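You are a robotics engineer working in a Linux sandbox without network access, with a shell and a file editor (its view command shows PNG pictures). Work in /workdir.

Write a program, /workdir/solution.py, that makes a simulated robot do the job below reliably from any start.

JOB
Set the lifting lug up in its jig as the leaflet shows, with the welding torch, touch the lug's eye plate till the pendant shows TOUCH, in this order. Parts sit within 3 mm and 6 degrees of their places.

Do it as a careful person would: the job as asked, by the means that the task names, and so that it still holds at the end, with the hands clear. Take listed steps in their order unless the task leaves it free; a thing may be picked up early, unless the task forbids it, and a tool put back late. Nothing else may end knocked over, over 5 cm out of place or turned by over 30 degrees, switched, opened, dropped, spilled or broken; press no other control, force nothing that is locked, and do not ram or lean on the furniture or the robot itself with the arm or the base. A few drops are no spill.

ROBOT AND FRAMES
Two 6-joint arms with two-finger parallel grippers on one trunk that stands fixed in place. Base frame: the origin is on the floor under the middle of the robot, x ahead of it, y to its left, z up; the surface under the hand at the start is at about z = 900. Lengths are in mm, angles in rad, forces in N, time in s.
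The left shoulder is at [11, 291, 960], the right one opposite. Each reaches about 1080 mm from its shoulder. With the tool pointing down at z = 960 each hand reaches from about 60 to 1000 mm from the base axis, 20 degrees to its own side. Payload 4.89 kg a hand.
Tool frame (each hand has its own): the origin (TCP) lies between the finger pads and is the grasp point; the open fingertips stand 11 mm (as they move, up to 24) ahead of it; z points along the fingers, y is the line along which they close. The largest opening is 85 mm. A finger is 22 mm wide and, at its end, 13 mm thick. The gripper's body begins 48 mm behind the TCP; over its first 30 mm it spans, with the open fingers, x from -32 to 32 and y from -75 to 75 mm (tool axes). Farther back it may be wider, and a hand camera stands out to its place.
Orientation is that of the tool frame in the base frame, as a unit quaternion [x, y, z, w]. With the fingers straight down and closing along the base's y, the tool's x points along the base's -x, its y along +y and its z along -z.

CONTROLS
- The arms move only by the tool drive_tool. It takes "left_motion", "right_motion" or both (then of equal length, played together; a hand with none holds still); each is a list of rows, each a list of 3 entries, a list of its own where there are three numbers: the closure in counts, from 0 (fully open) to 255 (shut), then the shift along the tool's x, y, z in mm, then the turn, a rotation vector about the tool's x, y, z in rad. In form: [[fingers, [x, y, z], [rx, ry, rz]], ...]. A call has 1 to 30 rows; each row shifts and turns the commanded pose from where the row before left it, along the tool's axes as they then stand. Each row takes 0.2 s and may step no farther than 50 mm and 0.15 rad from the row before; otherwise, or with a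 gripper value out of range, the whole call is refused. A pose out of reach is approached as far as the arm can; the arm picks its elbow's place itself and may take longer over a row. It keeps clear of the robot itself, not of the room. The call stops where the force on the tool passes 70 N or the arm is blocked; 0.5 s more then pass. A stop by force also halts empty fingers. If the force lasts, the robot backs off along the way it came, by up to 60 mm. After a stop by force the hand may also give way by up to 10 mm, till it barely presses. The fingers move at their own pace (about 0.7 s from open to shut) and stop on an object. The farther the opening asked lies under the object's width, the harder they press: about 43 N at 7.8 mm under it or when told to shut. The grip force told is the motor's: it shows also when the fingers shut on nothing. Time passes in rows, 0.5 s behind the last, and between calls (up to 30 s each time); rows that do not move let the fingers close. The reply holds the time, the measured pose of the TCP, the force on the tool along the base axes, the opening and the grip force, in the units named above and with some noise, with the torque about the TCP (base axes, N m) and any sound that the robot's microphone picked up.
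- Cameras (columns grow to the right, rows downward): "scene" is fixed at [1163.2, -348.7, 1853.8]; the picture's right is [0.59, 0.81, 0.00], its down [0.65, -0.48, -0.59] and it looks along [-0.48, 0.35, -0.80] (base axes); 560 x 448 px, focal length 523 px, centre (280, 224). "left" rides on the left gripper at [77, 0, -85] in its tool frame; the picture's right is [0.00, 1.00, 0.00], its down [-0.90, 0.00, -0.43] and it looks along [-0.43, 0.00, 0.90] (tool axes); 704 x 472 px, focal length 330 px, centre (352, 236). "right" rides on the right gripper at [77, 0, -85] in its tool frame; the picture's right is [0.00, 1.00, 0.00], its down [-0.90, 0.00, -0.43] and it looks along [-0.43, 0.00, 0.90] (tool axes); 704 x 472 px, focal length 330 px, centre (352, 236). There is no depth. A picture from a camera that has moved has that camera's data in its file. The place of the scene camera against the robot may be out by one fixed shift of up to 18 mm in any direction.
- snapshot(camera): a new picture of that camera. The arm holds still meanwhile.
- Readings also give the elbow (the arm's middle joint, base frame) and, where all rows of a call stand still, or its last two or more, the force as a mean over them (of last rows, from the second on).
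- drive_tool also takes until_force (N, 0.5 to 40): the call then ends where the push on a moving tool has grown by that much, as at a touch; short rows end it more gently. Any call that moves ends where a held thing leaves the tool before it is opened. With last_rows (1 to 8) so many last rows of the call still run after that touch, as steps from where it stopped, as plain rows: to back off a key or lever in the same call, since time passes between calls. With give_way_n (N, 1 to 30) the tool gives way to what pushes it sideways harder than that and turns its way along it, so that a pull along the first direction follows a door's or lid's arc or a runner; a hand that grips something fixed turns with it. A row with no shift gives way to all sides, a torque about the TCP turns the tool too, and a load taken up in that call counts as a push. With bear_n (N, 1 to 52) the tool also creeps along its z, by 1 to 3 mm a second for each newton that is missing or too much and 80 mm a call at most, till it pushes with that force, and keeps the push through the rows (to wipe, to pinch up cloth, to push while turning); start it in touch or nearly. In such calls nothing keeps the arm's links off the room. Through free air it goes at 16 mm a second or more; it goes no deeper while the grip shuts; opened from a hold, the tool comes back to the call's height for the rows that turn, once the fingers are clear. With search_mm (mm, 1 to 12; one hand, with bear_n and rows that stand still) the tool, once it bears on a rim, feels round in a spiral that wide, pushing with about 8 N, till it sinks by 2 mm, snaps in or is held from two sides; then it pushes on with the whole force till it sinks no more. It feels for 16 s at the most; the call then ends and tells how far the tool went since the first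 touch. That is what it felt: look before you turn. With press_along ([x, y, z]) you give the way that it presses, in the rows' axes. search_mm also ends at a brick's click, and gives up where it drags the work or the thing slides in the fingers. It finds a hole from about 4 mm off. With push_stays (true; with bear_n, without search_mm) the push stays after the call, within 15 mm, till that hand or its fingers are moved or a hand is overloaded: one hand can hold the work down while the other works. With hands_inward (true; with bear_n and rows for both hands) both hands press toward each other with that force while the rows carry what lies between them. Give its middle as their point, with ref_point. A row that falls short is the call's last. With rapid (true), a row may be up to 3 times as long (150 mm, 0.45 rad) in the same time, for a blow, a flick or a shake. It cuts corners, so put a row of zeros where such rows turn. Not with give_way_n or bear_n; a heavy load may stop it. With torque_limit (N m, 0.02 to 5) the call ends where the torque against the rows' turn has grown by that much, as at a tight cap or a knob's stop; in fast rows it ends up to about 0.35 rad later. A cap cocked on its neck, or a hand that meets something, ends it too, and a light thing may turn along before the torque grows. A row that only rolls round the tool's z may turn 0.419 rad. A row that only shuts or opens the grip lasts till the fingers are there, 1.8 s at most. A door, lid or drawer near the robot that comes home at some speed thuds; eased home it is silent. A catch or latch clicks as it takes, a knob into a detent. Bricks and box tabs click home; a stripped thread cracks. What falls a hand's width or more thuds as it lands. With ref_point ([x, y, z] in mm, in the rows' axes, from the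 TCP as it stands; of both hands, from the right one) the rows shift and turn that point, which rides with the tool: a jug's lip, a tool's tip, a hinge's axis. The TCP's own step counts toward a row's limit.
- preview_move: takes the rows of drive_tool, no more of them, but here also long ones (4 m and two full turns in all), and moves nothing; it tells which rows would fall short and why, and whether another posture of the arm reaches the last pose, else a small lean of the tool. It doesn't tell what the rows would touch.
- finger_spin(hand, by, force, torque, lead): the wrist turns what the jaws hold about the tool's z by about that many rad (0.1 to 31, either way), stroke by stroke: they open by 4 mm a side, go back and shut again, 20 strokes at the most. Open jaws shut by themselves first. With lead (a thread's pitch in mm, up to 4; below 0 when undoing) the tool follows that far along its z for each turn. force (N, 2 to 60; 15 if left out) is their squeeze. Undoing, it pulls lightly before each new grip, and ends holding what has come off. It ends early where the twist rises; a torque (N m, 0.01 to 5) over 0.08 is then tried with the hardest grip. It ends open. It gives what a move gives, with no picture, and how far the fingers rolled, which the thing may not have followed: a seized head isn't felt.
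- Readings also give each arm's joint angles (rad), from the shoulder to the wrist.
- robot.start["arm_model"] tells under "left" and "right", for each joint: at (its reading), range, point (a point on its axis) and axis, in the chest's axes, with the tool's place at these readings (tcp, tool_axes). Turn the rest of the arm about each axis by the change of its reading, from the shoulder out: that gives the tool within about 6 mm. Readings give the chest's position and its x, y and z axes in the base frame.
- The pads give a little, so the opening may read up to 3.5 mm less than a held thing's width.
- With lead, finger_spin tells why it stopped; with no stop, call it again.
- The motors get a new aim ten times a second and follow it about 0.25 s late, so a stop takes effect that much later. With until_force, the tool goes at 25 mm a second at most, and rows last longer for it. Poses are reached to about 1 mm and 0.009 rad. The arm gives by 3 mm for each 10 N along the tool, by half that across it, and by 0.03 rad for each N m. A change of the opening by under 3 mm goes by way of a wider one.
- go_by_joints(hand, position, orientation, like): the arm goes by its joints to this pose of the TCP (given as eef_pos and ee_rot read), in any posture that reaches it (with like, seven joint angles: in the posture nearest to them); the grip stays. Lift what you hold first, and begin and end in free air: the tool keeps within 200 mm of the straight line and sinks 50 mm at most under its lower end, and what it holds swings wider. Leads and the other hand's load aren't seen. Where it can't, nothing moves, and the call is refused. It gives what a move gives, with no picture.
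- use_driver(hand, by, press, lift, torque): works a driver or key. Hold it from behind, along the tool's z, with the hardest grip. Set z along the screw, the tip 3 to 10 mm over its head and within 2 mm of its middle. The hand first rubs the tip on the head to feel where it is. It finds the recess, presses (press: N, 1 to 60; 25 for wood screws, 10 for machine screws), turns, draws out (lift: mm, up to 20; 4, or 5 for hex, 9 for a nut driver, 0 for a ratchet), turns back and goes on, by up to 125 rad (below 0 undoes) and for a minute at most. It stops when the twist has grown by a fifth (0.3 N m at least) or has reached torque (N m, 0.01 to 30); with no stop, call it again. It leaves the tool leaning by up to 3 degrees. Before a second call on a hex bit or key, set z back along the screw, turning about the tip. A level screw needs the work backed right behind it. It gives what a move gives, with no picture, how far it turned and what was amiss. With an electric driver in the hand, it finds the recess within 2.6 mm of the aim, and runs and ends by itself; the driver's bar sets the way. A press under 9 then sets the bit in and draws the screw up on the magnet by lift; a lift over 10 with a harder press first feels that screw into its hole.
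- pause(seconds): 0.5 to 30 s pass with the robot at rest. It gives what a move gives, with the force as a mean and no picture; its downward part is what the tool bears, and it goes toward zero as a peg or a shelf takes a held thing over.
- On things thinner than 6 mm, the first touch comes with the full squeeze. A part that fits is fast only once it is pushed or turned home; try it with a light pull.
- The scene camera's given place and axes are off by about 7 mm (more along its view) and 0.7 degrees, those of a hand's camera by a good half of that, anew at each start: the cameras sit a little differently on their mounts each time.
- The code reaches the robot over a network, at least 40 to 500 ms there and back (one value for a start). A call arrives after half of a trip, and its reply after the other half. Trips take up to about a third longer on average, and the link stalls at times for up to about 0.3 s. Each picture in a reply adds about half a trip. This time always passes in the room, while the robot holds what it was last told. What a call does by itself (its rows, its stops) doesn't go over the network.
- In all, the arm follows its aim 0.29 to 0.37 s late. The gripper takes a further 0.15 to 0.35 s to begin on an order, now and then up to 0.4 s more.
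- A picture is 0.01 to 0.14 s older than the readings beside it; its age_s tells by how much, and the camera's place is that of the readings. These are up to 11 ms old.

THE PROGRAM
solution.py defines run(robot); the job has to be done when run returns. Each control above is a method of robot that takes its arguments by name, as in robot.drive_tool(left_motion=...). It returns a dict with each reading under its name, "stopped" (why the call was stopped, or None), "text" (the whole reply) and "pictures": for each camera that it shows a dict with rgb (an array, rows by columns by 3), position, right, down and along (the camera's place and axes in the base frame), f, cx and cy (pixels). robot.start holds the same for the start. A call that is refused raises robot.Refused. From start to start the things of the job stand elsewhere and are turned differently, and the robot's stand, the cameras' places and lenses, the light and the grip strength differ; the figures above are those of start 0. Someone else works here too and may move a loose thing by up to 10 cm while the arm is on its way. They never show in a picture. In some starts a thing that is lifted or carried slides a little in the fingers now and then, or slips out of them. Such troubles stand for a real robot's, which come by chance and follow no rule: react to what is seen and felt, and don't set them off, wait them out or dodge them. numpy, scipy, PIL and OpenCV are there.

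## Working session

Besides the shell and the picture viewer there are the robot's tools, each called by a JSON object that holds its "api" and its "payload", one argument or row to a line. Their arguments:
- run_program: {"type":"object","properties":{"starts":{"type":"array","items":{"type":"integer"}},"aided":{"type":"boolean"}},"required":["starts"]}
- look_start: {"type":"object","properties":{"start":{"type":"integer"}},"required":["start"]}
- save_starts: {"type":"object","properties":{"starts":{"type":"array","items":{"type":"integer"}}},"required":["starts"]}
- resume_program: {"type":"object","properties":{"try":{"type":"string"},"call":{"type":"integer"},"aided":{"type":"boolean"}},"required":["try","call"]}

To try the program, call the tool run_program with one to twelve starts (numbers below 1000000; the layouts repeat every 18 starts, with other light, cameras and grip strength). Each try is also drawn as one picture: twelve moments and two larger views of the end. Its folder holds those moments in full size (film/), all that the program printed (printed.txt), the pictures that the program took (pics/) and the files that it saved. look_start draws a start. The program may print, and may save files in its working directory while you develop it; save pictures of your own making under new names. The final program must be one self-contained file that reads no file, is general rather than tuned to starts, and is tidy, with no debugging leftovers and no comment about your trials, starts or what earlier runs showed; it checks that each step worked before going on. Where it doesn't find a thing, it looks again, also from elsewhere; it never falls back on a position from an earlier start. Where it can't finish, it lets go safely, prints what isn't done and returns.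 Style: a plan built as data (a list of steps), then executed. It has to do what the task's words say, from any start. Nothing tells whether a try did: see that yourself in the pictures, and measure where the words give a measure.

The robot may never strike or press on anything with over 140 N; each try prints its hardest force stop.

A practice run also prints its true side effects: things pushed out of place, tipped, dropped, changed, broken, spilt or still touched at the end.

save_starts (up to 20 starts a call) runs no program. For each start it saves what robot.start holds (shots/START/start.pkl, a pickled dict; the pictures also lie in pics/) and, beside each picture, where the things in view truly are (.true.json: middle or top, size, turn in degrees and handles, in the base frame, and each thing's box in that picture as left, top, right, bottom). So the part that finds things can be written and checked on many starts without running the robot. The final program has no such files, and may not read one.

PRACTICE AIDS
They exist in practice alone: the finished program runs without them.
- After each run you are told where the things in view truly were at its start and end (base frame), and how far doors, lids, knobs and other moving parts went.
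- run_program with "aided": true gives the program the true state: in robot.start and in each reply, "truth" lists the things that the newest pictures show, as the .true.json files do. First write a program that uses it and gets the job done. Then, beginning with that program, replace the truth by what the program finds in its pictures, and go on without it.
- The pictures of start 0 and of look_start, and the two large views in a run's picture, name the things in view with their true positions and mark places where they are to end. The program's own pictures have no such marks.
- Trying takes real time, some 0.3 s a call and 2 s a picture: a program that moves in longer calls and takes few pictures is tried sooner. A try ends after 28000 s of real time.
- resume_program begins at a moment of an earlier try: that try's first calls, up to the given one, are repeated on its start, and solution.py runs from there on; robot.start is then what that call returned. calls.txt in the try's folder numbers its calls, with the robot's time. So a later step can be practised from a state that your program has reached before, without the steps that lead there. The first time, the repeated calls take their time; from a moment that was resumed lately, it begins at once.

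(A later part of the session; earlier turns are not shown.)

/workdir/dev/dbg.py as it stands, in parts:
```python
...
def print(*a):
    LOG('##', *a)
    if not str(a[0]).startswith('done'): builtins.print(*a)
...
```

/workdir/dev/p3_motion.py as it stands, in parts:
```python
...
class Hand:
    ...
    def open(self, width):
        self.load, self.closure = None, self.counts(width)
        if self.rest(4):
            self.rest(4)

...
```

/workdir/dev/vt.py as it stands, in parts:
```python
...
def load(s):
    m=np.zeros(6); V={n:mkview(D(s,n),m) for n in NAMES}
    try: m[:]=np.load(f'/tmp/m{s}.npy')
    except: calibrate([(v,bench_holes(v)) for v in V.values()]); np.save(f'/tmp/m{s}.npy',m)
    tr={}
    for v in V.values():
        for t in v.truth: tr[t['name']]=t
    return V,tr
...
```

```bash
cd /workdir; cat dev/p2_vision.py; cat dev/ed.py dev/rv.py dev/mock.py
```

```text
# ---------------------------------------------------------------- seeing

# How far an edge is looked for in the rounds of a fit (pixels), by how well the thing's place is known.
NEAR = (4, 3, 2, 2, 1.5)
MIDDLING = (6, *NEAR)
FAR = (10, 8, *MIDDLING)


class View:
    """A picture with its camera; mount is the camera's correction, shared by its pictures."""

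    def __init__(self, picture, mount, hiders):
        self.rgb = np.ascontiguousarray(picture["rgb"], np.uint8)
        self.f = picture["f"]
        self.centre = np.array([picture["cx"], picture["cy"]]) - 0.5
        self.size = np.array(self.rgb.shape[1::-1])
        self.given = np.eye(4)
        axes = np.array([picture[k] for k in ("right", "down", "along")], float).T
        self.given[:3] = np.c_[Rotation.from_matrix(axes).as_matrix(), picture["position"]]
        self.mount, self.hiders = mount, hiders
        self.soft = cv2.GaussianBlur(self.rgb.astype(np.float32) + 30, (0, 0), 0.7)
        self.glare = cv2.erode(np.float32(self.rgb.min(2) > 240), np.ones((5, 5)))
        self.heed, self.grains = np.ones(self.rgb.shape[:2], np.float32), {}

    def camera(self):
        return self.given @ twist(self.mount)

    def project(self, points):
        q = put(inv(self.camera()), points)
        return q[..., :2] / np.maximum(q[..., 2:], 1.0) * self.f + self.centre

    def ray(self, pixels):
        flat = (np.asarray(pixels, float) - self.centre) / self.f
        return np.insert(flat, 2, 1.0, axis=-1) @ self.camera()[:3, :3].T

    def on_level(self, pixels, z):
        eye, rays = self.camera()[:3, 3], self.ray(pixels)
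        return eye + rays * (z - eye[2]) / np.minimum(rays[..., 2:], -1e-3)

    def inside(self, pixels, margin=3):
        return ((pixels > margin) & (pixels < self.size - 1 - margin)).all(-1)

    def sees(self, points, others=()):
        eye, pixels = self.camera()[:3, 3], self.project(points)
        seen = self.inside(pixels) & (sample(self.glare, pixels) < 0.5)
        for shape, T in [*self.hiders, *others]:
            if seen.any():
                seen[seen] = ~shape.hides(put(inv(T), points[seen]), put(inv(T), eye))
        return seen

    def edges(self, shape, T, others=(), whole=False):
        """The shape's visible edge points, their pixels, normals and lengths in the picture.
        With whole, only what the shape itself hides is left out."""
        eye = put(inv(T), self.camera()[:3, 3])
        front1, front2 = ((n * (eye - shape.points)).sum(1) > 0 for n in (shape.n1, shape.n2))
        shown = ((front1 != front2) | (shape.sharp & front1)) & (shape.length > 0)
        shown[shown] = ~shape.hides(shape.points[shown], eye)
        if not whole:
            shown[shown] = self.sees(put(T, shape.points[shown]), others)
        points = shape.points[shown]
        pixels = self.project(put(T, points))
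        along = self.project(put(T, points + shape.along[shown])) - pixels
        return points, pixels, unit(along[:, ::-1] * [-1, 1]), norm(along, axis=1) * shape.length[shown]

    def overlook(self, things):
        """Takes the weight off the hands, and most of it off the bench's holes and the edges of these things."""
        coarse = np.dstack(np.meshgrid(*(np.arange(4, n, 8) for n in self.size)))
        free = self.sees(self.on_level(coarse.reshape(-1, 2), BENCH)).reshape(coarse.shape[:2])
        self.heed = cv2.resize(cv2.erode(np.float32(free), None), self.size)
        for hole in bench_holes(self):
            cv2.circle(self.heed, np.int32(hole + 0.5), int(11 * self.scale(self.on_level(hole, BENCH))), 0.3, -1)
        for shape, T in things:
            _, pixels, normals, length = self.edges(shape, T, things)
            for pixel, half in zip(pixels, normals[:, ::-1] * [-0.5, 0.5] * length[:, None]):
                cv2.line(self.heed, np.int32(pixel - half + 0.5), np.int32(pixel + half + 0.5), 0.3, 4)
        self.grains = {}

    def news(self, old, moved):
        """Marks what differs from an older picture from the same spot, but for the hands and the moved things."""
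        ground = self.on_level(np.dstack(np.meshgrid(*map(np.arange, self.size))), BENCH + 15)
        pair = np.log(self.soft), np.log(sample(old.soft, old.project(ground)))
        ranks = [np.percentile(p[::4, ::4], np.arange(1, 100, 4), axis=(0, 1)).T for p in pair]
        changed = True
        for (a, b), (ranks_a, ranks_b) in zip((pair, pair[::-1]), (ranks, ranks[::-1])):
            a = np.float32(np.dstack([np.interp(a[..., c], ranks_a[c], ranks_b[c]) for c in range(3)]))
            b = np.float32(b.clip(ranks_b[:, 0], ranks_b[:, -1]))
            changed &= np.maximum(a - cv2.dilate(b, None), cv2.erode(b, None) - a).max(2) > 0.06
        marks = np.float32(changed)
        for shape, T in [*moved, *self.hiders, *old.hiders]:
            for corners in (put(T, c) for c in shape.corners):
                if put(inv(self.camera()), corners)[:, 2].min() > 10:
                    outline = cv2.convexHull(np.int32(self.project(corners)))
                    cv2.polylines(cv2.fillConvexPoly(marks, outline, 0), [outline], True, 0, 12)
        return cv2.morphologyEx(marks, cv2.MORPH_OPEN, np.ones((2, 2)))

    def grain(self, blur):
        """The direction of the picture's edges, as a field of doubled angles."""
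        blur = round(blur * 4 + 0.4) / 4
        if blur not in self.grains:
            gx, gy = (cv2.Sobel(self.soft, -1, *d, scale=1 / 8) / self.soft for d in ((1, 0), (0, 1)))
            xx, yy, xy = (gx * gx).mean(2), (gy * gy).mean(2), (gx * gy).mean(2)
            field = np.dstack([xx - yy, 2 * xy]) * (self.heed / (xx + yy + 0.025 ** 2))[..., None]
            field = self.grains[blur] = cv2.GaussianBlur(field, (0, 0), blur)
            field[[0, -1]] = field[:, [0, -1]] = 0
        return self.grains[blur]

    def scale(self, point):
        """Pixels to a mm at this point."""
        return self.f / norm(point - self.camera()[:3, 3])

    def match(self, shape, attitude, places, blur, count=90):
        """How well the shape, at this attitude and each of these places, lies on the picture's edges."""
        camera, middle = self.camera(), places.mean(0)
        points, weights = self.pattern(shape, shifted(attitude, middle), count=count, whole=True)
        x, y, z = (np.float32(put(inv(camera), places).T)[..., None]
                   + np.float32(put(attitude, points) @ camera[:3, :3]).T[:, None])
        u, v = (q / z.clip(1) * np.float32(self.f) + np.float32(c) for q, c in zip((x, y), self.centre))
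        return cv2.remap(self.grain(blur), u, v, cv2.INTER_LINEAR).reshape(len(places), -1) @ np.float32(weights)

    def pattern(self, shape, T, others=(), count=90, whole=False):
        """Evenly spread points of the shape's visible edges, and weights to match them with the grain."""
        points, _, normals, length = self.edges(shape, T, others, whole)
        if len(points) < 12:
            return shape.points[:1], np.zeros(2)
        pick = np.searchsorted(length.cumsum(), (np.arange(count) + 0.5) / count * length.sum())
        nx, ny = normals[pick].T
        return points[pick], np.c_[nx * nx - ny * ny, 2 * nx * ny].ravel() * np.sqrt(length.sum())

    def coloured(self, colour):
        """The pixels of this colour, measured against the picture's usual colour."""
        rgb = self.soft - 29
        lit = rgb[abs(rgb.mean(2) - 140) < 80]
        cast = np.median(lit / lit.mean(1, keepdims=True), axis=0)
        hue, saturation, value = cv2.split(cv2.cvtColor(rgb / cast, cv2.COLOR_RGB2HSV))
        low, high = colour.hue
        mask = ((hue - low) % 360 <= high - low) & (saturation >= colour.vivid) & (value > colour.bright)
        return cv2.morphologyEx(np.uint8(mask), cv2.MORPH_OPEN, np.ones((5, 5)))


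def sample(image, pixels):
    flat = pixels.reshape(-1, 2).astype(np.float32)
    rows = np.resize(flat, (len(flat) // 1024 + 1, 1024, 2))
    values = cv2.remap(image, rows, None, cv2.INTER_LINEAR, borderMode=cv2.BORDER_REPLICATE)
    return values.reshape(-1, *image.shape[2:])[:len(flat)].reshape(*pixels.shape[:-1], *image.shape[2:])


def nearest_edges(view, pixels, normals, reach):
    """How far along each normal the likeliest edge lies (pixels), and how clear it is (0 to 1)."""
    t = np.arange(-reach - 1, reach + 1.1, 0.5)
    line = pixels[:, None] + t[:, None] * normals[:, None]
    aside = normals[:, None, ::-1] * [-0.7, 0.7]
    profile = (sample(view.soft, line + aside) + sample(view.soft, line - aside)) / 2
    slope = norm(profile[:, 2:] - profile[:, :-2], axis=2) / norm(profile.mean(1), axis=1)[:, None]
    before, here, after, t = slope[:, :-2], slope[:, 1:-1], slope[:, 2:], t[2:-2]
    clear = here ** 2 / (here ** 2 + 0.025 ** 2) * ((here >= before) & (here > after))
    best = np.arange(len(pixels)), (clear * here ** 0.3 * np.exp(-0.5 * (t / reach) ** 2)).argmax(1)
    fine = (after - before)[best] / np.maximum((2 * here - before - after)[best], 1e-6) / 4
    return t[best[1]] + fine.clip(-0.3, 0.3), clear[best]


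def fit(shape, T, views, slack, others=(), reaches=MIDDLING):
    """Moves the shape onto the pictures' edges; slack is how far it may be off along and about
    its axes. Gives the pose and the share of its edges that were found."""
    start, score = T, 0.0
    slack = np.r_[slack[:3], np.radians(slack[3:])] + 1e-5
    nudges = np.diag([0.1] * 3 + [1e-3] * 3)
    for reach in reaches:
        rows = []
        for view in views:
            points, pixels, normals, length = view.edges(shape, T, others)
            if len(points):
                moved = [((view.project(put(T @ twist(n), points)) - pixels) * normals).sum(1) / n.sum()
                         for n in nudges]
                rows.append(np.column_stack([*moved, *nearest_edges(view, pixels, normals, reach), length]))
        if not rows:
            return T, 0.0
        rows = np.vstack(rows)
        J, (off, clear, length) = rows[:, :6], rows[:, 6:].T
        step, gone = np.zeros(6), untwist(inv(start) @ T)
        for scale in np.linspace(reach, reach / 3, 5):
            w = clear * length / 8 / (1 + ((off - J @ step) / scale) ** 2) ** 2
            step = np.linalg.solve((J.T * w) @ J + np.diag(slack ** -2), J.T @ (w * off) - gone / slack ** 2)
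        T = T @ twist(step)
        score = (clear * np.exp(-0.5 * (off - J @ step) ** 2)) @ length / (length.sum() + 20)
    return T, score


def best_fit(shape, guesses, views, slack, others=(), reaches=MIDDLING):
    return max((fit(shape, T, views, slack, others, reaches) for T in guesses), key=lambda f: f[1], default=(None, 0))


def search(shape, view, places, attitudes, step, keep=5):
    """The poses, of all these places and attitudes, that lie best on the picture's edges."""
    blur, found = 0.4 * step * view.scale(places.mean(0)), []
    cells = np.unique((places[:, :2] - places[:, :2].min(0)) // 180, axis=0, return_inverse=True)[1].ravel()
    for cell, attitude in itertools.product(range(cells.max() + 1), attitudes):
        group = places[cells == cell]
        scores = view.match(shape, attitude, group, blur)
        found.append((scores.max(), shifted(attitude, group[scores.argmax()])))
    best = []
    for _, T in sorted(found, key=lambda f: -f[0]):
        if len(best) < keep and all(np.hypot(*apart(T, other)) > 15 for other in best):
            best.append(T)
    return best


def hunt(shape, T, views, about, spread, others=(), tries=8000):
    """The poses that lie best on the pictures' edges, of ever more narrowly sampled shifts and turns of T.
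    These are along and about the axes of the pose about."""
    rng, best = np.random.default_rng(0), np.zeros((1, 6))
    spread = np.r_[spread[:3], np.radians(spread[3:])]
    patterns = [view.pattern(shape, T, others) for view in views]
    for narrow, blur in ((1, 2.0), (0.4, 1.2), (0.2, 0.8), (0.1, 0.5)):
        moves = np.resize(best, (tries, 6)) + rng.normal(size=(tries, 6)) * spread * narrow
        turned, scores = Rotation.from_rotvec(-moves[:, 3:]).as_matrix(), 0
        for view, (points, weights) in zip(views, patterns):
            scale = view.scale(np.median(put(T, points), axis=0))
            pixels = view.project(put(about, put(inv(about) @ T, points) @ turned + moves[:, None, :3]))
            scores += sample(view.grain(blur * scale), pixels).reshape(tries, -1) @ weights * np.sqrt(scale)
        best = moves[np.argsort(-scores)[:int(80 * narrow)]]
    return [about @ twist(v) @ inv(about) @ T for v in best[::3]]


def unlikeliness(shape, T, things):
    """How far a pose is from resting on these things, by sinking in or by hovering."""
    return max(0, abs(clearance([(shape, T)], things, 10)) - 2)


def rested(shape, T, things, flat):
    """A measured pose, made to lie flat if it nearly does, and set on what is under it."""
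    middle, up = put(T, shape.middle), max((T[:3, :3] @ A[2, :3] for A in flat), key=lambda up: up[2])
    if up[2] > np.cos(np.radians(6)):
        T = pose(*middle) @ twist(np.r_[0, 0, 0, np.cross(up, UP)]) @ pose(*-middle) @ T
    rise = min(np.arange(-2, 2.1, 0.25), key=lambda z: abs(clearance([(shape, shifted(T, z * UP))], things)) + abs(z) / 3)
    return shifted(T, rise * UP)


def rummage(shape, attitudes, views, things, middle, radius, step, keep):
    """The best poses, with their scores, of a thing that rests somehow near this point of the bench."""
    n, rises, found, tried = int(radius / step), np.arange(-14, 19, step), [], []
    middle = middle + 14 * UP
    grid = step * np.dstack([*np.mgrid[-n:n + 1, -n:n + 1][::-1], np.zeros((2 * n + 1, 2 * n + 1))])
    for view in views:
        view.overlook(things)
    # A raised place looks like the place behind it on the level that is searched.
    eyes = [view.camera()[:3, 3] - middle for view in views]
    behind = [np.float32(np.vstack([eye + (grid - eye) * eye[2] / (eye[2] - rise) for rise in rises])[..., :2]) / step + n
              for eye in eyes]
    for attitude in attitudes:
        flat = [view.match(shape, attitude, middle + grid.reshape(-1, 3), 0.4 * step * view.scale(middle), 48)
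                for view in views]
        scores = sum(cv2.remap(f.reshape(grid.shape[:2]), b, None, cv2.INTER_LINEAR) for f, b in zip(flat, behind))
        scores = scores.reshape(-1, *grid.shape[:2])
        peaks = np.argwhere(scores == maximum_filter(scores, (3, 9, 9)))
        found += [(scores[k, i, j], shifted(attitude, middle + grid[i, j] + rises[k] * UP))
                  for k, i, j in peaks[np.argsort(-scores[tuple(peaks.T)])[:12]]]
    for _, T in sorted(found, key=lambda f: -f[0]):
        close = [P for P in tried if norm(put(T, shape.middle) - put(P, shape.middle)) < shape.radius]
        if (len(tried) < keep and len(close) < max(2, 250 / radius) and all(np.hypot(*apart(T, P)) > 20 for P in close)
                and unlikeliness(shape, T, things) < shape.radius / 7):
            tried.append(T)
    return sorted((refine(shape, T, views, things) for T in tried), key=lambda f: -f[1])


def refine(shape, T, views, things):
    """The pose of a loose thing from a rough guess, and its score."""
    guesses = hunt(shape, T, views, pose(*put(T, shape.middle)), (2.5, 2.5, 3, 9, 9, 6), things, 2000)
    T, score = best_fit(shape, guesses[:2], views, (4, 4, 4, 8, 8, 8), things, NEAR)
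    seen, whole = (sum(view.edges(shape, T, things, w)[3].sum() for view in views) for w in (False, True))
    return T, score * min(1, 2 * seen / whole) - 0.04 * unlikeliness(shape, T, things)


def novelties(marked, middle):
    """The places round this point of the bench that the marks in these pictures point to, the likeliest first."""
    offsets = np.moveaxis(np.mgrid[-400:401:5, -400:401:5, 4:65:10], 0, -1)
    places, votes = middle + offsets, np.zeros(offsets.shape[:-1])
    for view, marks in marked:
        pixels = view.project(places)
        votes += sample(cv2.GaussianBlur(marks, (0, 0), 7 * view.scale(middle)), pixels) * view.inside(pixels)
    votes *= (1 - norm(offsets * [1, 1, 3], axis=-1) / 800) * (places[..., 0] > 300)
    peaks = (votes == maximum_filter(votes, (15, 15, 13))) & (votes > 0.1)
    return places[peaks][np.argsort(-votes[peaks])]


def bench_holes(view):
    """The pixels of the middles of the round holes in the bench."""
    grey = view.soft.mean(2)
    corner = view.on_level(view.centre, BENCH) - [330, 330, 0]
    ground = corner + 1.5 * np.dstack([*np.mgrid[:440, :440], np.zeros((440, 440))])
    flat = np.log(sample(grey, view.project(ground)))
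    spokes, t = prism(circle(1.0, n=24), 2, 0.0), np.linspace(-3, 3, 25)
    solve = np.linalg.pinv(np.c_[spokes[:, :2], np.ones(24)])
    r, holes = 1.5 * np.hypot(*np.mgrid[-9:10, -9:10]), []
    for radius in (4.1, 8.5):
        disc, ring = (np.float32(m / m.sum()) for m in (r < radius - 0.5, abs(r - radius - 3.5) < 1.5))
        rim = cv2.filter2D(flat, -1, ring)
        spread = np.sqrt(abs(cv2.filter2D(flat * flat, -1, ring) - rim * rim))
        dark = rim - cv2.filter2D(flat, -1, disc) - 3 * spread
        middles = ground[(dark == cv2.dilate(dark, np.ones((11, 11)))) & (dark > 0.12)]
        if not len(middles):
            continue
        for _ in range(3):
            pixels = view.project(middles[:, None, None] + spokes[:, None] * (radius + t)[:, None])
            rise = np.gradient(sample(grey, pixels), axis=2)
            w = (rise - 0.6 * rise.max(2, keepdims=True)).clip(0) + 1e-9
            edge = (w * t).sum(2) / w.sum(2)
            change = edge @ solve.T
            middles[:, :2] += change[:, :2]
        ragged = (edge - change[:, :2] @ spokes[:, :2].T).std(1)
        good = (ragged < 0.3) & (abs(change[:, 2]) < 1.2) & view.inside(pixels).all((1, 2))
        holes += list(view.project(middles[good]))
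    return np.reshape(holes, (-1, 2))


def calibrate(sightings, grid=None):
    """Corrects a camera's mount so that the holes in its pictures fall on one square grid.
    Gives the grid's pose, which is also fitted unless it is given."""
    sightings = [(view, holes) for view, holes in sightings if len(holes) > 3]
    if not sightings:
        raise Failed("the holes of the bench were not seen")
    mount, known = sightings[0][0].mount, grid is not None
    if not known:
        view, holes = max(sightings, key=lambda s: len(s[1]))
        points = view.on_level(holes, BENCH)
        phase = lambda yaw: np.exp(2j * np.pi * put(pose(yaw=-yaw), points)[:, :2] / HOLE_PITCH).mean(0)
        yaw = max(np.arange(-45, 45, 0.5), key=lambda a: abs(phase(a)).sum())
        grid = pose(yaw=yaw) @ pose(*np.angle(phase(yaw)) * HOLE_PITCH / 2 / np.pi, BENCH)
        grid = grid @ pose(*np.round(put(inv(grid), points.mean(0)) / HOLE_PITCH) * HOLE_PITCH)
    prior = np.array([8, 8, 8, 0.02, 0.02, 0.02] + ([1e-3] * 3 + [1e-6] if known else [30, 30, 1, 0.1]))
    x = np.r_[mount, 0, 0, 0, 0]
    moved = lambda v: grid @ twist(np.r_[v[6:9], 0, 0, v[9]])

    def misses(v):
        mount[:] = v[:6]
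        return np.concatenate([(view.project(put(moved(v), n)) - holes).ravel()
                               for (view, holes), n in zip(sightings, nodes)] + [0.2 * v / prior])

    for scale in (3.0, 1.0, 0.4):
        nodes = [np.round(put(inv(moved(x)), view.on_level(holes, BENCH)) / HOLE_PITCH) * HOLE_PITCH
                 for view, holes in sightings]
        x = least_squares(misses, x, loss="cauchy", f_scale=scale, x_scale=prior).x
    if np.median(abs(misses(x))) > 0.8:
        raise Failed("the camera could not be calibrated on the bench")
    return moved(x)


def turns(step, span=360, **lean):
    return [pose(yaw=yaw, **lean) for yaw in np.arange(0, span, step)]


def lying(shape, step, *ways):
    """The attitudes of a shape that rests on the origin at each of these pitches and rolls, turned all round."""
    attitudes = [A for pitch, roll in ways for A in turns(step, pitch=pitch, roll=roll)]
    return [shifted(A, -np.r_[put(A, shape.middle)[:2], put(A, shape.skin)[:, 2].min()]) for A in attitudes]


def tumbled(shape):
    """Attitudes all round."""
    return lying(shape, 20, *((pitch, roll) for pitch in range(-80, 81, 20)
                              for roll in np.linspace(0, 360, int(15 * np.cos(np.radians(pitch))) + 1, endpoint=False)))


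Colour = namedtuple("Colour", "hue vivid bright")
YELLOW, WOOD, GREEN = Colour((42, 66), 0.45, 60), Colour((22, 55), 0.1, 110), Colour((60, 100), 0.5, 50)
COPPER, BLUISH, PALE = Colour((15, 40), 0.4, 60), Colour((200, 235), 0.18, 70), Colour((0, 360), 0.0, 130)

# How to find a thing: a point of it with its colour and height over the bench, the attitudes and the
# spacing of the places that are tried, how far these may be off, and the score that is asked.
Kind = namedtuple("Kind", "shape point colour height attitudes step slack good")
FLAT = (6, 6, 0.3, 0.05, 0.05, 6)
TIPPED = turns(8, 180) + turns(8, roll=27) + turns(8, pitch=18)
KINDS = {
    "jig": Kind(JIG, (0, 46, 92), YELLOW, 92, turns(5), 5, FLAT, 0.62),
    "board": Kind(BOARD, (0, 45, 8), WOOD, 8, turns(4), 6, FLAT, 0.5),
    "pendant": Kind(PENDANT, (-4, 6, 67), GREEN, 67, turns(5), 5, FLAT, 0.55),
    "torch": Kind(TORCH, (-208, 54, 0), COPPER, 17, turns(3), 4, (6, 6, 1, 3, 1, 6), 0.55),
    "leaflet": Kind(LEAFLET, (170, 40, 3), PALE, 3, turns(5), 12, (12, 12, 0.3, 0.05, 0.05, 4), 0.45),
    "steel angle": Kind(ANGLE, (0, -40, 9), BLUISH, 9, turns(5), 8, FLAT, 0.55),
    "pad": Kind(PAD, (22, 0, 4), BLUISH, 20, TIPPED, 4, (6, 6, 8, 15, 15, 6), 0.6),
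}


def find(kind, views, level, others=(), near=None):
    """The best poses of a thing in these pictures, with their scores. It is searched for in the first."""
    view = views[0]
    mask = cv2.dilate(view.coloured(kind.colour), np.ones((7, 7)))
    places = view.on_level(np.argwhere(mask)[:, ::-1], level + kind.height)
    middle, radius = near or (view.camera()[:3, 3], 550)
    places = places[norm((places - middle)[:, :2], axis=1) < radius]
    if not len(places):
        return []
    places[:, :2] = np.round(places[:, :2] / kind.step) * kind.step
    attitudes = [A @ pose(*np.negative(kind.point)) for A in kind.attitudes]
    guesses = search(kind.shape, view, np.unique(places.round(3), axis=0), attitudes, kind.step)
    reaches = (kind.step + 2, 5, *NEAR)
    return sorted((fit(kind.shape, T, views, kind.slack, others, reaches) for T in guesses), key=lambda f: -f[1])
def sub(p,*pairs):
    p='/workdir/dev/'+p; s=open(p).read()
    for a,b in pairs:
        assert s.count(a)==1,(p,a,s.count(a))
        s=s.replace(a,b)
    open(p,'w').write(s)
def cut(p,start,end,new):
    """replaces from the text start up to (not including) the text end; end None = to the file's end"""
    p='/workdir/dev/'+p; s=open(p).read(); assert s.count(start)==1,(start,s.count(start))
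    i=s.index(start); j=len(s) if end is None else s.index(end,i+len(start))
    open(p,'w').write(s[:i]+new+s[j:])
# offline helpers on a run's saved views
import sys,time,pickle,glob,json
exec(''.join(open(f).read() for f in sorted(glob.glob('/workdir/dev/p[1-7]_*.py'))))
np.set_printoptions(precision=2,suppress=True,linewidth=200)
def rv(run,n):
    d=pickle.load(open(sorted(glob.glob(f'/workdir/runs/{run}*/v{n:03d}.pkl'),key=len)[0],'rb'))
    v=View(d['picture'],d['mount'],[(gripper(round(w)),T) for w,T in d['hands']]); v.d=d; v.tool=d['hands'][0][1]; v.ltool=d['hands'][1][1]; v.poses=d['poses']; return v
def dd(T): v=untwist(T); return np.r_[v[:3],np.degrees(v[3:])]
def draw(v,items=(),k=2,crop=None,others=(),cols=((0,255,0),(255,0,255),(255,255,0),(0,255,255)),at=None):
    im=cv2.resize(v.rgb,None,fx=k,fy=k,interpolation=cv2.INTER_CUBIC); allp=[]
    for i,(sh,T) in enumerate(items):
        _,px,_,_=v.edges(sh,T,others); allp+=list(px)
        for p in px: cv2.circle(im,tuple(np.round(((p+.5)*k-.5)*16).astype(int)),12,cols[i%len(cols)],-1,cv2.LINE_AA,4)
    if crop:
        c=(np.array(at) if at is not None else np.mean(allp,0) if allp else v.centre)*k; x0,y0=np.clip(c-np.array(crop)/2,0,np.array(im.shape[1::-1])-crop).astype(int); im=im[y0:y0+crop[1],x0:x0+crop[0]]
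    return im
def sheet(ims,cols=2,out='/tmp/o.png'):
    h,w=max(i.shape[0] for i in ims),max(i.shape[1] for i in ims); S=np.zeros((h*((len(ims)+cols-1)//cols),w*cols,3),np.uint8)
    for k,i in enumerate(ims): S[k//cols*h:k//cols*h+i.shape[0],k%cols*w:k%cols*w+i.shape[1]]=i
    cv2.imwrite(out,S[:,:,::-1])
import sys,time,pickle,glob,json
exec(''.join(open(f).read() for f in sorted(glob.glob('/workdir/dev/p[1-7]_*.py'))))
np.set_printoptions(precision=1,suppress=True,linewidth=200)
OFF={0:(0,0),1:(150,100),2:(150,0),3:(100,100),4:(50,50),5:(150,50),6:(100,150),7:(50,0),8:(100,100),9:(100,100),12:(100,100),17:(100,100),10:(0,0),16:(0,0),11:(50,100),13:(0,150),14:(150,100),15:(0,100)}
def setpose(h,T,w=None):
    r=h.cell.readings; r[h.side+'_eef_pos']=T[:3,3]; r[h.side+'_ee_rot']=Rotation.from_matrix(T[:3,:3]).as_quat()
    if w is not None: r[h.side+'_width']=w
def mock(s):
    class R: start=pickle.load(open(f'/workdir/shots/{s}/start.pkl','rb'))
    c=Cell(R); seen={}
    for f in glob.glob(f'/workdir/shots/{s}/pics/*.true.json'):
        for t in json.load(open(f))['things']: seen[t['name']]=t
    ox,oy=OFF[s]; P=lambda n:pose(*seen[n]['centre'][:2],900,seen[n]['yaw'])
    c.poses={'jig':P('lug jig'),'board':P('parts board') if 'parts board' in seen else pose(435+ox,-250+oy,900,-90),'leaflet':pose(435+ox,355+oy,900,-90),'pendant':pose(621+ox,-375+oy,900,-88),
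      'steel angle':pose(632+ox,145+oy,900,-90),'torch':pose(850+ox,129+oy,917,73)}
    t=seen['slotted pad']; c.poses['pad']=pose(*t['centre'],t['yaw'])
    setpose(c.left,pointing((330,560,1350),0)); setpose(c.right,pointing((450,-150,1250),0))
    return c
def restored(run,call=None,view=None):
    """a cell from a saved state (the last one by default), hands as in a saved view"""
    D=glob.glob(f'/workdir/runs/{run}')[0]; f=sorted(glob.glob(D+'/state*.pkl'))[-1] if call is None else D+f'/state{call:03d}.pkl'
    s=pickle.load(open(f,'rb')); c=mock(0); s.pop('n')
    for h,(m,cl,ld) in zip((c.right,c.left),s.pop('hands')): h.mount[:]=m; h.closure=cl; h.load=ld and Load(globals()[ld[0]],*ld[1:])
    c.__dict__.update(s)
    d=pickle.load(open(sorted(glob.glob(D+'/v*.pkl'))[-1] if view is None else D+f'/v{view:03d}.pkl','rb'))
    for h,(w,T) in zip((c.right,c.left),d['hands']): setpose(h,T,w)
    return c
```

```bash
cd /workdir; ls runs | tail -14; d=$(ls -d runs/034*1204*); echo $d; grep -n "##" $d/log.txt; tail -20 $d/printed.txt
```

```text
032_start223
033_start213
034_start1200
034_start1201
034_start1202
034_start1203
034_start1204
034_start1206
034_start2001
034_start2003
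034_start231
034_start233
034_start239
034_start240
runs/034_start1204
1:## survey call None t0.0 cpu2
17:## pad call 13 t51.2 cpu31
44:## eye plate call 48 t134.6 cpu42
55:## trouble (stand the eye plate in the long slot): staged drop
56:## eye plate call 66 t174.7 cpu48
91:## trouble (stand the eye plate in the long slot): the thing slipped out of the fingers
92:## eye plate call 114 t294.3 cpu78
178:## inner gusset call 231 t606.7 cpu131
189:## trouble (stand a gusset between the eye plate and the post): the thing slipped out of the fingers
190:## inner gusset call 246 t637.0 cpu134
260:## trouble (stand a gusset between the eye plate and the post): staged drop
261:## inner gusset call 349 t897.3 cpu168
312:## trouble (stand a gusset between the eye plate and the post): the inner gusset is no longer where it was
313:## inner gusset call 409 t1069.1 cpu216
330:## trouble (stand a gusset between the eye plate and the post): the thing slipped out of the fingers
331:## inner gusset call 428 t1120.5 cpu226
396:## done
trouble (stand the eye plate in the long slot): staged drop
trouble (stand the eye plate in the long slot): the thing slipped out of the fingers
trouble (stand a gusset between the eye plate and the post): the thing slipped out of the fingers
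trouble (stand a gusset between the eye plate and the post): staged drop
trouble (stand a gusset between the eye plate and the post): the inner gusset is no longer where it was
trouble (stand a gusset between the eye plate and the post): the thing slipped out of the fingers
calls 517 pics 127 real 1887 cpu 265
```

```bash
cd /workdir; d=runs/034_start1204; ls $d | grep -v pkl; grep -v "^ look\|  fit\|  best\|  find" $d/log.txt | cut -c1-200 | sed -n 14,150p
```

```text
calls.txt
film
film.png
log.txt
pics
printed.txt
solution.py
 c41 t119.0 r [436.5  42.3 938. ] y-91.9 t1.3 F[0.9 0.1 5.8] w56.4 {'bear_n': 8, 'give_way_n': 1.5}  
  feel_in: True [-0.9 -0.7  0.6  0.3 -0.4 -0.3] (10s)
  insert: True [-0.9 -0.7  0.6  0.3 -0.4 -0.3] (42s)
  calibrate: 11 mount [-0.5  4.2  4.  -0.2 -0.   0.1] level 899.9
## eye plate call 48 t134.6 cpu42
  choose_grasp: eye plate [-0.  0. 69.  0. -0.  0.] cost 0.00
 c58 t160.3 r [ 484.2 -305.8  989.4] y-90.2 t0.5 F[ 0.5 -0.2  0.9] w25.3 {'until_force': 5}  
  shut: w6.4 F[-0.4  0.  -0.4]
STAGED DROP eye plate [ 468.5 -222.8  985.8]
## trouble (stand the eye plate in the long slot): staged drop
## eye plate call 66 t174.7 cpu48
  changed_places: 10 [[393.3137622096577, -232.9216596859332, 913.8796512894766], [458.3137622096577, -312.9216596859332, 933.8796512894766], [478.3137622096577, 97.07834031406679, 913.8796512894766],
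  refine: v[27, 28, 29] -0.41 d[ -6.1 -18.   -1.7 -30.8   7.7  14.1] mid [ 389.2 -234.7  907.6] (2s)
  rummage: v[27, 28, 29] 0.71[ 404. -242.  915.] 0.71[ 404. -242.  915.] 0.71[ 404. -242.  915.] 0.71[ 404. -242.  915.] (14s)
  refine: v[27, 28, 29] 0.71 d[-0.  0.  0.  0.  0. -0.] mid [ 404.2 -241.8  915.1] (1s)
  refine: v[27, 28, 29] 0.71 d[-0. -0.  0. -0.  0.  0.] mid [ 404.2 -241.8  915.1] (1s)
  examine: True [ 434.  -232.6  915.3] y-72.8 t89.1 (37s)
  choose_grasp: NONE
  choose_pinch: eye plate slot True NONE
  choose_pinch: eye plate slot False w77.6/85 slant 2 [-1.6  9.3 31.2 89.8  7.9  7.9] cost 0.56
 c106 t277.8 r [ 402.6 -241.6  927.9] y-73.1 t2.2 F[0.3 0.7 0.2] w84.6 {'until_force': 5}  
  shut: w77.7 F[ 0.6 -0.1  0.3]
  stand_in_slot: False [ 434.8 -232.6  974.3] y-72.9 t88.9
  choose_pinch: eye plate slot True w47/59 slant 40 [  0.   22.2  40.6  97.5 -97.5  45.5] cost 1.58
  choose_spot: [ 662.5 -154.9  903.9] y-60.0 t90.0
 c113 t291.9 r [ 528.6 -201.2 1053. ] y-65.9 t6.7 F[ 0.  -0.2  0. ] w0.0 {} stopped in row 10 (right hand): the held thing left the tool; the commanded pose is now the measured one 
## trouble (stand the eye plate in the long slot): the thing slipped out of the fingers
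## eye plate call 114 t294.3 cpu78
  changed_places: 12 [[428.97197363182715, -216.82551721420143, 913.8796512894766], [458.97197363182715, -311.82551721420145, 933.8796512894766], [628.9719736318272, -446.82551721420145, 903.879651289
  refine: v[42, 43, 44] -0.52 d[  0.3 -17.2  -5.7 -30.3   4.2  17.4] mid [ 429.  -218.2  903.9] (1s)
  rummage: v[42, 43, 44] 0.73[ 421. -224.  916.] 0.73[ 421. -224.  916.] 0.73[ 421. -224.  916.] 0.73[ 421. -224.  916.] (17s)
  refine: v[42, 43, 44] 0.73 d[-0.   0.1  0.   0.2  0.  -0.1] mid [ 420.9 -224.4  916.1] (1s)
  refine: v[42, 43, 44] 0.73 d[ 0. -0. -0. -0. -0.  0.] mid [ 420.9 -224.4  916.1] (1s)
  examine: True [ 451.5 -218.3  916.4] y-78.4 t88.5 (47s)
  choose_grasp: NONE
  choose_pinch: eye plate slot True NONE
  choose_pinch: eye plate slot False w47/59 slant 12 [  0.   20.6  35.   69.3 -69.3  69.3] cost 1.08 (13s)
 c156 t409.0 r [ 418.3 -230.5  938.5] y-168.8 t12.1 F[-0.5 -0.8 -0.7] w59.2 {'until_force': 5}  
  shut: w49.3 F[-0.3  0.   2. ]
  stand_in_slot: False [ 450.1 -219.5  976.2] y-78.3 t88.6
  choose_pinch: eye plate slot True NONE
  choose_pinch: eye plate slot True w47/59 slant 40 [  0.   22.2  40.6  97.5 -97.5  45.5] cost 1.58
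  choose_spot: [ 662.7 -154.8  903.9] y-60.0 t90.0
 c164 t429.4 r [ 632.  -172.7  923.3] y-150.3 t0.2 F[-0.1 -0.5 -0.3] w49.3 {'until_force': 3} stopped in row 19 (right hand): the force on the tool changed by as much as was asked; the commanded pose 
  refine: v[46, 47, 48] 0.63 d[ 0.8  1.   0.5  0.6 -0.5 -1. ] mid [ 635.5 -171.3  903.6] (1s)
  rummage: v[46, 47, 48] 0.63[ 636. -171.  904.] 0.63[ 636. -171.  904.] 0.62[ 635. -171.  904.] 0.62[ 636. -171.  903.] (10s)
  refine: v[46, 47, 48] 0.63 d[-0.1  0.2  0.   0.3  0.  -0.7] mid [ 635.5 -171.3  903.6] (0s)
  refine: v[46, 47, 48] 0.63 d[-0.1  0.2  0.   0.2  0.  -0.9] mid [ 635.5 -171.3  903.6] (0s)
  examine: True [ 662.7 -156.1  902.9] y-60.9 t90.0 (33s)
  choose_grasp: NONE
  choose_pinch: eye plate slot True w47/59 slant 40 [  0.   22.2  40.6  97.5 -97.5  45.5] cost 1.58
  settle: [ 0.8 -0.6 -0.7  0.3  0.1  0.2]
 c179 t474.1 r [ 625.4 -176.7  926.7] y-150.6 t39.9 F[ 0.1 -0.4 -0.4] w59.4 {'until_force': 5}  
  shut: w47.6 F[-1.   0.4 -0.2]
 c189 t494.9 r [ 503.9 -304.2  979.7] y179.5 t49.4 F[-0.6  0.5 -2. ] w47.6 {'until_force': 3}  
 c191 t499.8 r [ 505.3 -306.1  966.4] y179.5 t49.7 F[-0.6 -0.1 -0.3] w47.6 {'until_force': 4} stopped in row 14 (right hand): the force on the tool changed by as much as was asked; the commanded pose 
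 c192 t502.6 r [ 505.3 -306.3  963.9] y179.5 t49.9 F[ 0.2 -0.2 -2.4] w47.6 {'bear_n': 8, 'give_way_n': 1.5}  
 c193 t520.3 r [ 506.7 -309.2  957.9] y179.4 t49.7 F[0.4 2.  4.4] w47.6 {'bear_n': 8, 'search_mm': 3}  
  feel_in: True [ 3.8  2.   0.4 -0.1  0.3 -0.6] (46s)
  stand_in_slot: True [ 485.6 -309.3  917.5] y-90.6 t0.3 (64s)
  choose_grasp: eye plate [-0.  0. 69.  0. -0.  0.] cost 0.00
 c206 t552.0 r [ 485.3 -308.9  989.4] y90.5 t0.9 F[ 0.2  0.  -0.4] w25.4 {'until_force': 5}  
  shut: w6.2 F[0.2 0.6 0.3]
 c217 t575.7 r [ 434.8    4.1 1017.7] y-92.4 t0.1 F[ 0.8 -0.3 -1.3] w6.2 {'until_force': 4}  
 c218 t577.8 r [ 434.1    3.6 1004. ] y-91.9 t0.1 F[ 0.4  0.  -2.1] w6.2 {'until_force': 4}  
 c220 t581.4 r [ 435.2    3.2 1000.2] y-92.5 t0.5 F[-0.3 -0.5 -0.5] w6.2 {'until_force': 4} stopped in row 8 (right hand): the force on the tool changed by as much as was asked; the commanded pose now
 c222 t585.4 r [ 431.9    3.5 1002. ] y-92.5 t0.6 F[ 0.1  0.3 -1.3] w6.2 {'until_force': 2.5}  
  hemmed_in: False
 c224 t591.1 r [435.4   4.1 992.7] y-92.3 t0.5 F[ 0.1 -0.3  0.7] w6.2 {'bear_n': 8, 'search_mm': 3} stopped in row 3 (right hand): it sank and bears again, or is held from two sides; the commanded pos
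  feel_in: True [ 0.9  0.3 -1.1  0.5 -0.5 -0.1] (20s)
  insert: True [ 0.9  0.3 -1.1  0.5 -0.5 -0.1] (33s)
## inner gusset call 231 t606.7 cpu131
  choose_grasp: inner gusset [ 9.5  0.  32.   0.  -0.   0. ] cost 0.00
 c241 t628.0 r [ 495.8 -214.4  952.2] y-179.8 t0.7 F[-0.6 -0.6 -0.7] w20.3 {'until_force': 5}  
  shut: w5.0 F[-0.2  0.9 -0.4]
 c245 t635.1 r [ 494.3 -214.1  968.8] y-179.8 t0.6 F[ 0.2 -0.7  0.8] w0.1 {} stopped in row 7 (right hand): the held thing left the tool; the commanded pose is now the measured one 
## trouble (stand a gusset between the eye plate and the post): the thing slipped out of the fingers
## inner gusset call 246 t637.0 cpu134
  changed_places: 17 [[455.1329881350034, -204.30019360740576, 903.8796512894766], [475.1329881350034, 100.69980639259424, 903.8796512894766], [390.1329881350034, -134.30019360740576, 903.879651289476
  refine: v[71, 72, 73] 0.17 d[  1.9  -0.4   8.6  20.  -11.4  -1.9] mid [ 454.7 -208.5  911.6] (1s)
  rummage: v[71, 72, 73] 0.72[ 457. -215.  921.] 0.60[ 460. -215.  922.] 0.55[ 454. -215.  920.] 0.53[ 457. -215.  919.] (7s)
  refine: v[71, 72, 73] 0.72 d[ 0.   0.  -0.   0.  -0.1 -0.1] mid [ 456.7 -214.8  921.2] (0s)
  refine: v[71, 72, 73] 0.54 d[ 0.2  2.2  0.1  4.5 -0.5 -6.6] mid [ 459.6 -213.8  922.1] (1s)
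  examine: True [ 467.9 -214.8  921.5] y155.3 t88.7 (34s)
  choose_grasp: NONE
  choose_pinch: inner gusset slot True NONE
  choose_pinch: inner gusset slot False w5/17 slant 1 [ 16.   0.  20.  -0. -90.  -0.] cost 0.54
 c288 t737.2 r [ 447.3 -215.3  940.4] y-179.6 t1.5 F[-0.3  0.2 -0.3] w16.6 {'until_force': 5}  
  shut: w4.7 F[-0.3  0.2  0.5]
  stand_in_slot: False [ 467.2 -215.5  980.9] y155.7 t88.7
  choose_pinch: inner gusset slot True w23/35 slant 50 [  -0.   -22.6   20.9 -104.1  104.1   37.9] cost 1.51
  choose_spot: [ 648.1 -166.4  911.3] y89.9 t89.8
 c295 t755.4 r [ 627.1 -155.8  925.9] y-179.7 t39.9 F[-0.2 -0.6  0.2] w4.7 {'until_force': 3} stopped in row 19 (right hand): the force on the tool changed by as much as was asked; the commanded pose 
  refine: v[75, 76, 77] 0.60 d[-6.7  8.6 -0.7  1.9  2.5 39.9] mid [ 636.3 -163.8  903.2] (1s)
  rummage: v[75, 76, 77] 0.65[ 636. -164.  903.] 0.41[ 636. -165.  904.] 0.41[ 637. -167.  904.] 0.37[ 632. -169.  905.] (8s)
  refine: v[75, 76, 77] 0.65 d[ 0.  -0.1 -0.  -0.2  0.1 -0.4] mid [ 636.4 -164.4  903.3] (0s)
  refine: v[75, 76, 77] 0.40 d[-0.  -0.1 -0.  -4.   0.5 -0.4] mid [ 636.4 -164.6  904.6] (0s)
  examine: True [ 647.6 -164.8  902.5] y88.0 t90.0 (28s)
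  choose_grasp: NONE
  choose_pinch: inner gusset slot True w23/35 slant 50 [  -0.   -22.6   20.9 -104.1  104.1   37.9] cost 1.51
  settle: [ 0.2 -0.3 -0.9 -0.3 -0.1 -0.3]
 c311 t808.1 r [ 625.1 -163.3  927.3] y-2.1 t50.3 F[-0.3  0.2  0.6] w35.3 {'until_force': 5}  
  shut: w22.7 F[-0.3  0.1  1. ]
 c320 t827.8 r [ 483.2 -236.6  955.9] y-90.1 t40.5 F[ 0.  -0.5 -0.1] w22.7 {'until_force': 3}  
 c325 t835.0 r [ 483.3 -236.8  949.8] y-90.5 t40.6 F[-0.3 -1.   1. ] w22.7 {'until_force': 4} stopped in row 5 (right hand): the force on the tool changed by as much as was asked; the commanded pose n
 c327 t838.8 r [ 484.2 -234.5  950.2] y-90.5 t40.6 F[-0.2 -0.5 -0.6] w22.7 {'until_force': 2.5}  
  hemmed_in: False
 c329 t857.5 r [ 484.6 -238.1  942.3] y-90.4 t40.9 F[-3.  -2.1  8.4] w22.7 {'bear_n': 8, 'search_mm': 3}  
  feel_in: True [ 0.5 -1.1  5.1  0.4  0.7  0.2] (37s)
  stand_in_slot: True [ 485.3 -215.4  922.5] y0.3 t0.8 (55s)
  choose_grasp: inner gusset [ 9.5  0.  32.   0.  -0.   0. ] cost 0.00
 c342 t883.5 r [ 495.9 -211.6  952.6] y-179.5 t0.4 F[-0.1  0.2  0.1] w20.1 {'until_force': 5}  
  shut: w5.0 F[0.  0.3 0.7]
STAGED DROP inner gusset [ 469.  -171.8 1017. ]
## trouble (stand a gusset between the eye plate and the post): staged drop
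## inner gusset call 349 t897.3 cpu168
  changed_places: 13 [[518.9093767670819, -136.81121033737372, 913.8796512894766], [398.9093767670819, -171.81121033737372, 913.8796512894766], [468.9093767670819, 98.18878966262628, 913.8796512894766
  refine: v[94, 95, 96] 0.19 d[-2.6 10.1  1.8  2.1  3.7  4. ] mid [ 517.  -127.1  915.6] (1s)
  rummage: v[94, 95, 96] 0.65[ 524. -141.  909.] 0.43[ 526. -141.  914.] 0.42[ 525. -139.  909.] 0.28[ 491. -139.  915.] (7s)
  refine: v[94, 95, 96] 0.65 d[ 0.  -0.  -0.   0.  -0.  -0.3] mid [ 524.3 -140.8  908.9] (0s)
  refine: v[94, 95, 96] 0.43 d[ 0.   0.2  0.1 -0.1  0.3  0.4] mid [ 525.8 -140.6  913.8] (0s)
  rummage: v[94, 95, 96] 0.65[ 524. -141.  909.] 0.65[ 524. -141.  909.] 0.65[ 524. -141.  909.] 0.65[ 524. -141.  909.] (18s)
  refine: v[94, 95, 96] 0.65 d[ 0.  -0.1 -0.  -0.2 -0.  -0. ] mid [ 524.3 -140.8  908.9] (0s)
  refine: v[94, 95, 96] 0.65 d[ 0.  -0.  -0.  -0.1 -0.  -0.3] mid [ 524.3 -140.8  908.9] (0s)
  examine: True [ 518.8 -131.2  910.5] y-148.4 t81.5 (43s)
  choose_grasp: NONE
  choose_pinch: inner gusset slot True NONE
  choose_pinch: inner gusset slot False w37.6/49.6 slant 9 [   0.1  -21.6   11.2   10.7 -122.  -122. ] cost 1.07
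 c392 t1019.2 r [ 530.2 -141.1  932.3] y29.9 t8.9 F[ 0.3  0.3 -0.4] w48.9 {'until_force': 5}  
  shut: w38.3 F[-0.1  0.   0. ]
  stand_in_slot: False [ 518.  -132.   969.2] y-148.6 t81.9
  choose_pinch: inner gusset slot True NONE
  choose_pinch: inner gusset slot True w23/35 slant 50 [  -0.   -22.6   20.9 -104.1  104.1   37.9] cost 1.51
  choose_spot: [ 625.2 -164.   903.4] y-120.0 t90.0
 c398 t1036.5 r [ 635.8 -170.   925.8] y60.4 t10.1 F[0.7 0.  0.8] w38.3 {'until_force': 3} stopped in row 20 (right hand): the force on the tool changed by as much as was asked; the commanded pose now
  refine: v[98, 99, 100] 0.70 d[ 0.1  1.2  0.5  0.7 -1.2  2.7] mid [ 636.3 -170.1  902.9] (1s)
  rummage: v[98, 99, 100] 0.70[ 636. -170.  903.] 0.41[ 638. -158.  920.] 0.36[ 627. -172.  908.] 0.36[ 636. -156.  912.] (7s)
```

```bash
cd /workdir; python3 - <<'E'
import json,glob
seen={}
for f in glob.glob('shots/16/pics/*.true.json'):
    for t in json.load(open(f))['things']: seen[t['name']]=t
for n,t in seen.items(): print(n,t.get('centre'),t.get('size'),t.get('yaw'))
E
d=runs/034_start1204; grep -v "^ look\|  fit\|  best\|  find\|refine\|rummage" $d/log.txt | cut -c1-170 | sed -n 122,170p; grep -i "stopped\|blocked\|sound\|click" $d/calls.txt | head; head -3 $d/calls.txt | cut -c1-300
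```

```text
lug jig [425.0, 4.0, 946.0] [160.0, 130.0, 92.0] 88.0
slotted pad [352.0, -150.0, 918.0] [100.0, 56.0, 8.0] -75.0
eye plate [483.0, -305.0, 949.0] [52.0, 6.0, 78.0] -90.0
gusset [483.0, -212.0, 929.0] [23.0, 5.0, 38.0] 0.0
locating pin [411.0, -314.0, 930.0] [28.0, 28.0, 100.0] -90.0
welding torch [804.0, 88.0, 917.0] [212.0, 34.0, 301.0] 118.0
upright steel tab [632.0, 145.0, 929.0] [240.0, 6.0, 58.0] -90.0
red welding magnet [680.0, 182.0, 943.0] [88.0, 15.0, 86.0] 0.0
steel base plate [590.0, 153.0, 905.0] [205.0, 76.0, 10.0] -90.0
short stop pin [579.0, 270.0, 910.0] [25.0, 25.0, 64.0] -90.0
leaflet [435.0, 355.0, 1033.0] [420.0, 193.0, 265.0] -90.0
arc enable button [582.0, -324.0, 961.0] None None
clear button [583.0, -359.0, 963.0] None None
voltage trim knob [622.0, -314.0, 971.0] None None
gas test button [585.0, -394.0, 961.0] None None
  choose_grasp: NONE
  choose_pinch: inner gusset slot True w23/35 slant 50 [  -0.   -22.6   20.9 -104.1  104.1   37.9] cost 1.51
## trouble (stand a gusset between the eye plate and the post): the inner gusset is no longer where it was
## inner gusset call 409 t1069.1 cpu216
  examine: True [ 626.5 -164.9  902.5] y-118.1 t90.0 (26s)
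  choose_grasp: NONE
  choose_pinch: inner gusset slot True w23/35 slant 50 [  -0.   -22.6   20.9 -104.1 -104.1  -37.9] cost 1.51
  settle: [ 0.2 -0.5 -0.9 -0.2  0.  -0. ]
 c421 t1106.2 r [ 646.5 -176.2  927.3] y-28.1 t50.0 F[-0.8 -0.7 -0.1] w35.6 {'until_force': 5}  
  shut: w22.7 F[0.4 0.6 0. ]
 c427 t1118.3 r [ 587.1 -197.7  985.3] y-116.2 t31.4 F[-0.4  0.1 -0.3] w0.3 {} stopped in row 15 (right hand): the held thing left the tool; the commanded pose is now the
## trouble (stand a gusset between the eye plate and the post): the thing slipped out of the fingers
## inner gusset call 428 t1120.5 cpu226
  changed_places: 21 [[597.882887170889, -175.9387311772425, 903.8796512894766], [467.88288717088903, 124.06126882275751, 903.8796512894766], [412.88288717088903, 109.061
  examine: True [ 588.  -172.8  902.4] y-120.6 t90.0 (45s)
  choose_grasp: NONE
  choose_pinch: inner gusset slot True w23/35 slant 50 [  -0.   -22.6   20.9 -104.1  104.1   37.9] cost 1.51
 c471 t1238.1 r [ 607.8 -184.4  928. ] y149.4 t50.3 F[ 0.2 -0.1  0.5] w35.0 {'until_force': 5}  
  shut: w22.6 F[0.  0.  1.1]
 c479 t1257.2 r [ 483.  -233.2  955. ] y-89.7 t40.5 F[ 0.  -0.4 -1.1] w22.6 {'until_force': 3}  
 c484 t1265.2 r [ 482.1 -234.7  945.7] y-89.8 t40.9 F[-0.8  0.9  0.9] w22.6 {'until_force': 4} stopped in row 9 (right hand): the force on the tool changed by as much as 
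  feel_in: True [-0.2 -0.4  7.5  0.3  0.2  0.1]
  stand_in_slot: True [ 482.5 -212.1  924.9] y0.1 t0.3 (25s)
  choose_grasp: inner gusset [ 9.5  0.  32.   0.  -0.   0. ] cost 0.00
 c497 t1291.1 r [ 492.5 -212.3  952. ] y179.9 t0.3 F[-0.1  0.  -1.1] w19.9 {'until_force': 5}  
  shut: w4.8 F[0.1 0.1 0. ]
  settle: [-0.2 -0.  -1.5 -0.   0.1 -0.1]
 c505 t1311.3 r [406.4   3.5 980.1] y-2.2 t0.4 F[-1.  -0.2 -0.7] w4.8 {'until_force': 4}  
 c507 t1314.8 r [410.2   3.8 967.5] y-2.7 t0.3 F[ 0.2 -0.3  0.2] w4.8 {'until_force': 4}  
 c509 t1318.6 r [409.5   4.4 961.5] y-2.2 t0.3 F[ 0.2  0.4 -0.6] w4.8 {'until_force': 4} stopped in row 9 (right hand): the force on the tool changed by as much as was as
 c510 t1321.3 r [409.3   4.4 955.5] y-2.2 t0.5 F[0.3 0.8 9.1] w4.8 {'bear_n': 8, 'give_way_n': 1.5}  
  feel_in: True [ 1.1 -0.2 -1.  -0.1  0.2  0.1] (13s)
  insert: True [ 1.1 -0.2 -1.  -0.1  0.2  0.1] (32s)
## done
1 1.5 s drive_tool
2 3.1 s drive_tool
3 6.3 s drive_tool
```

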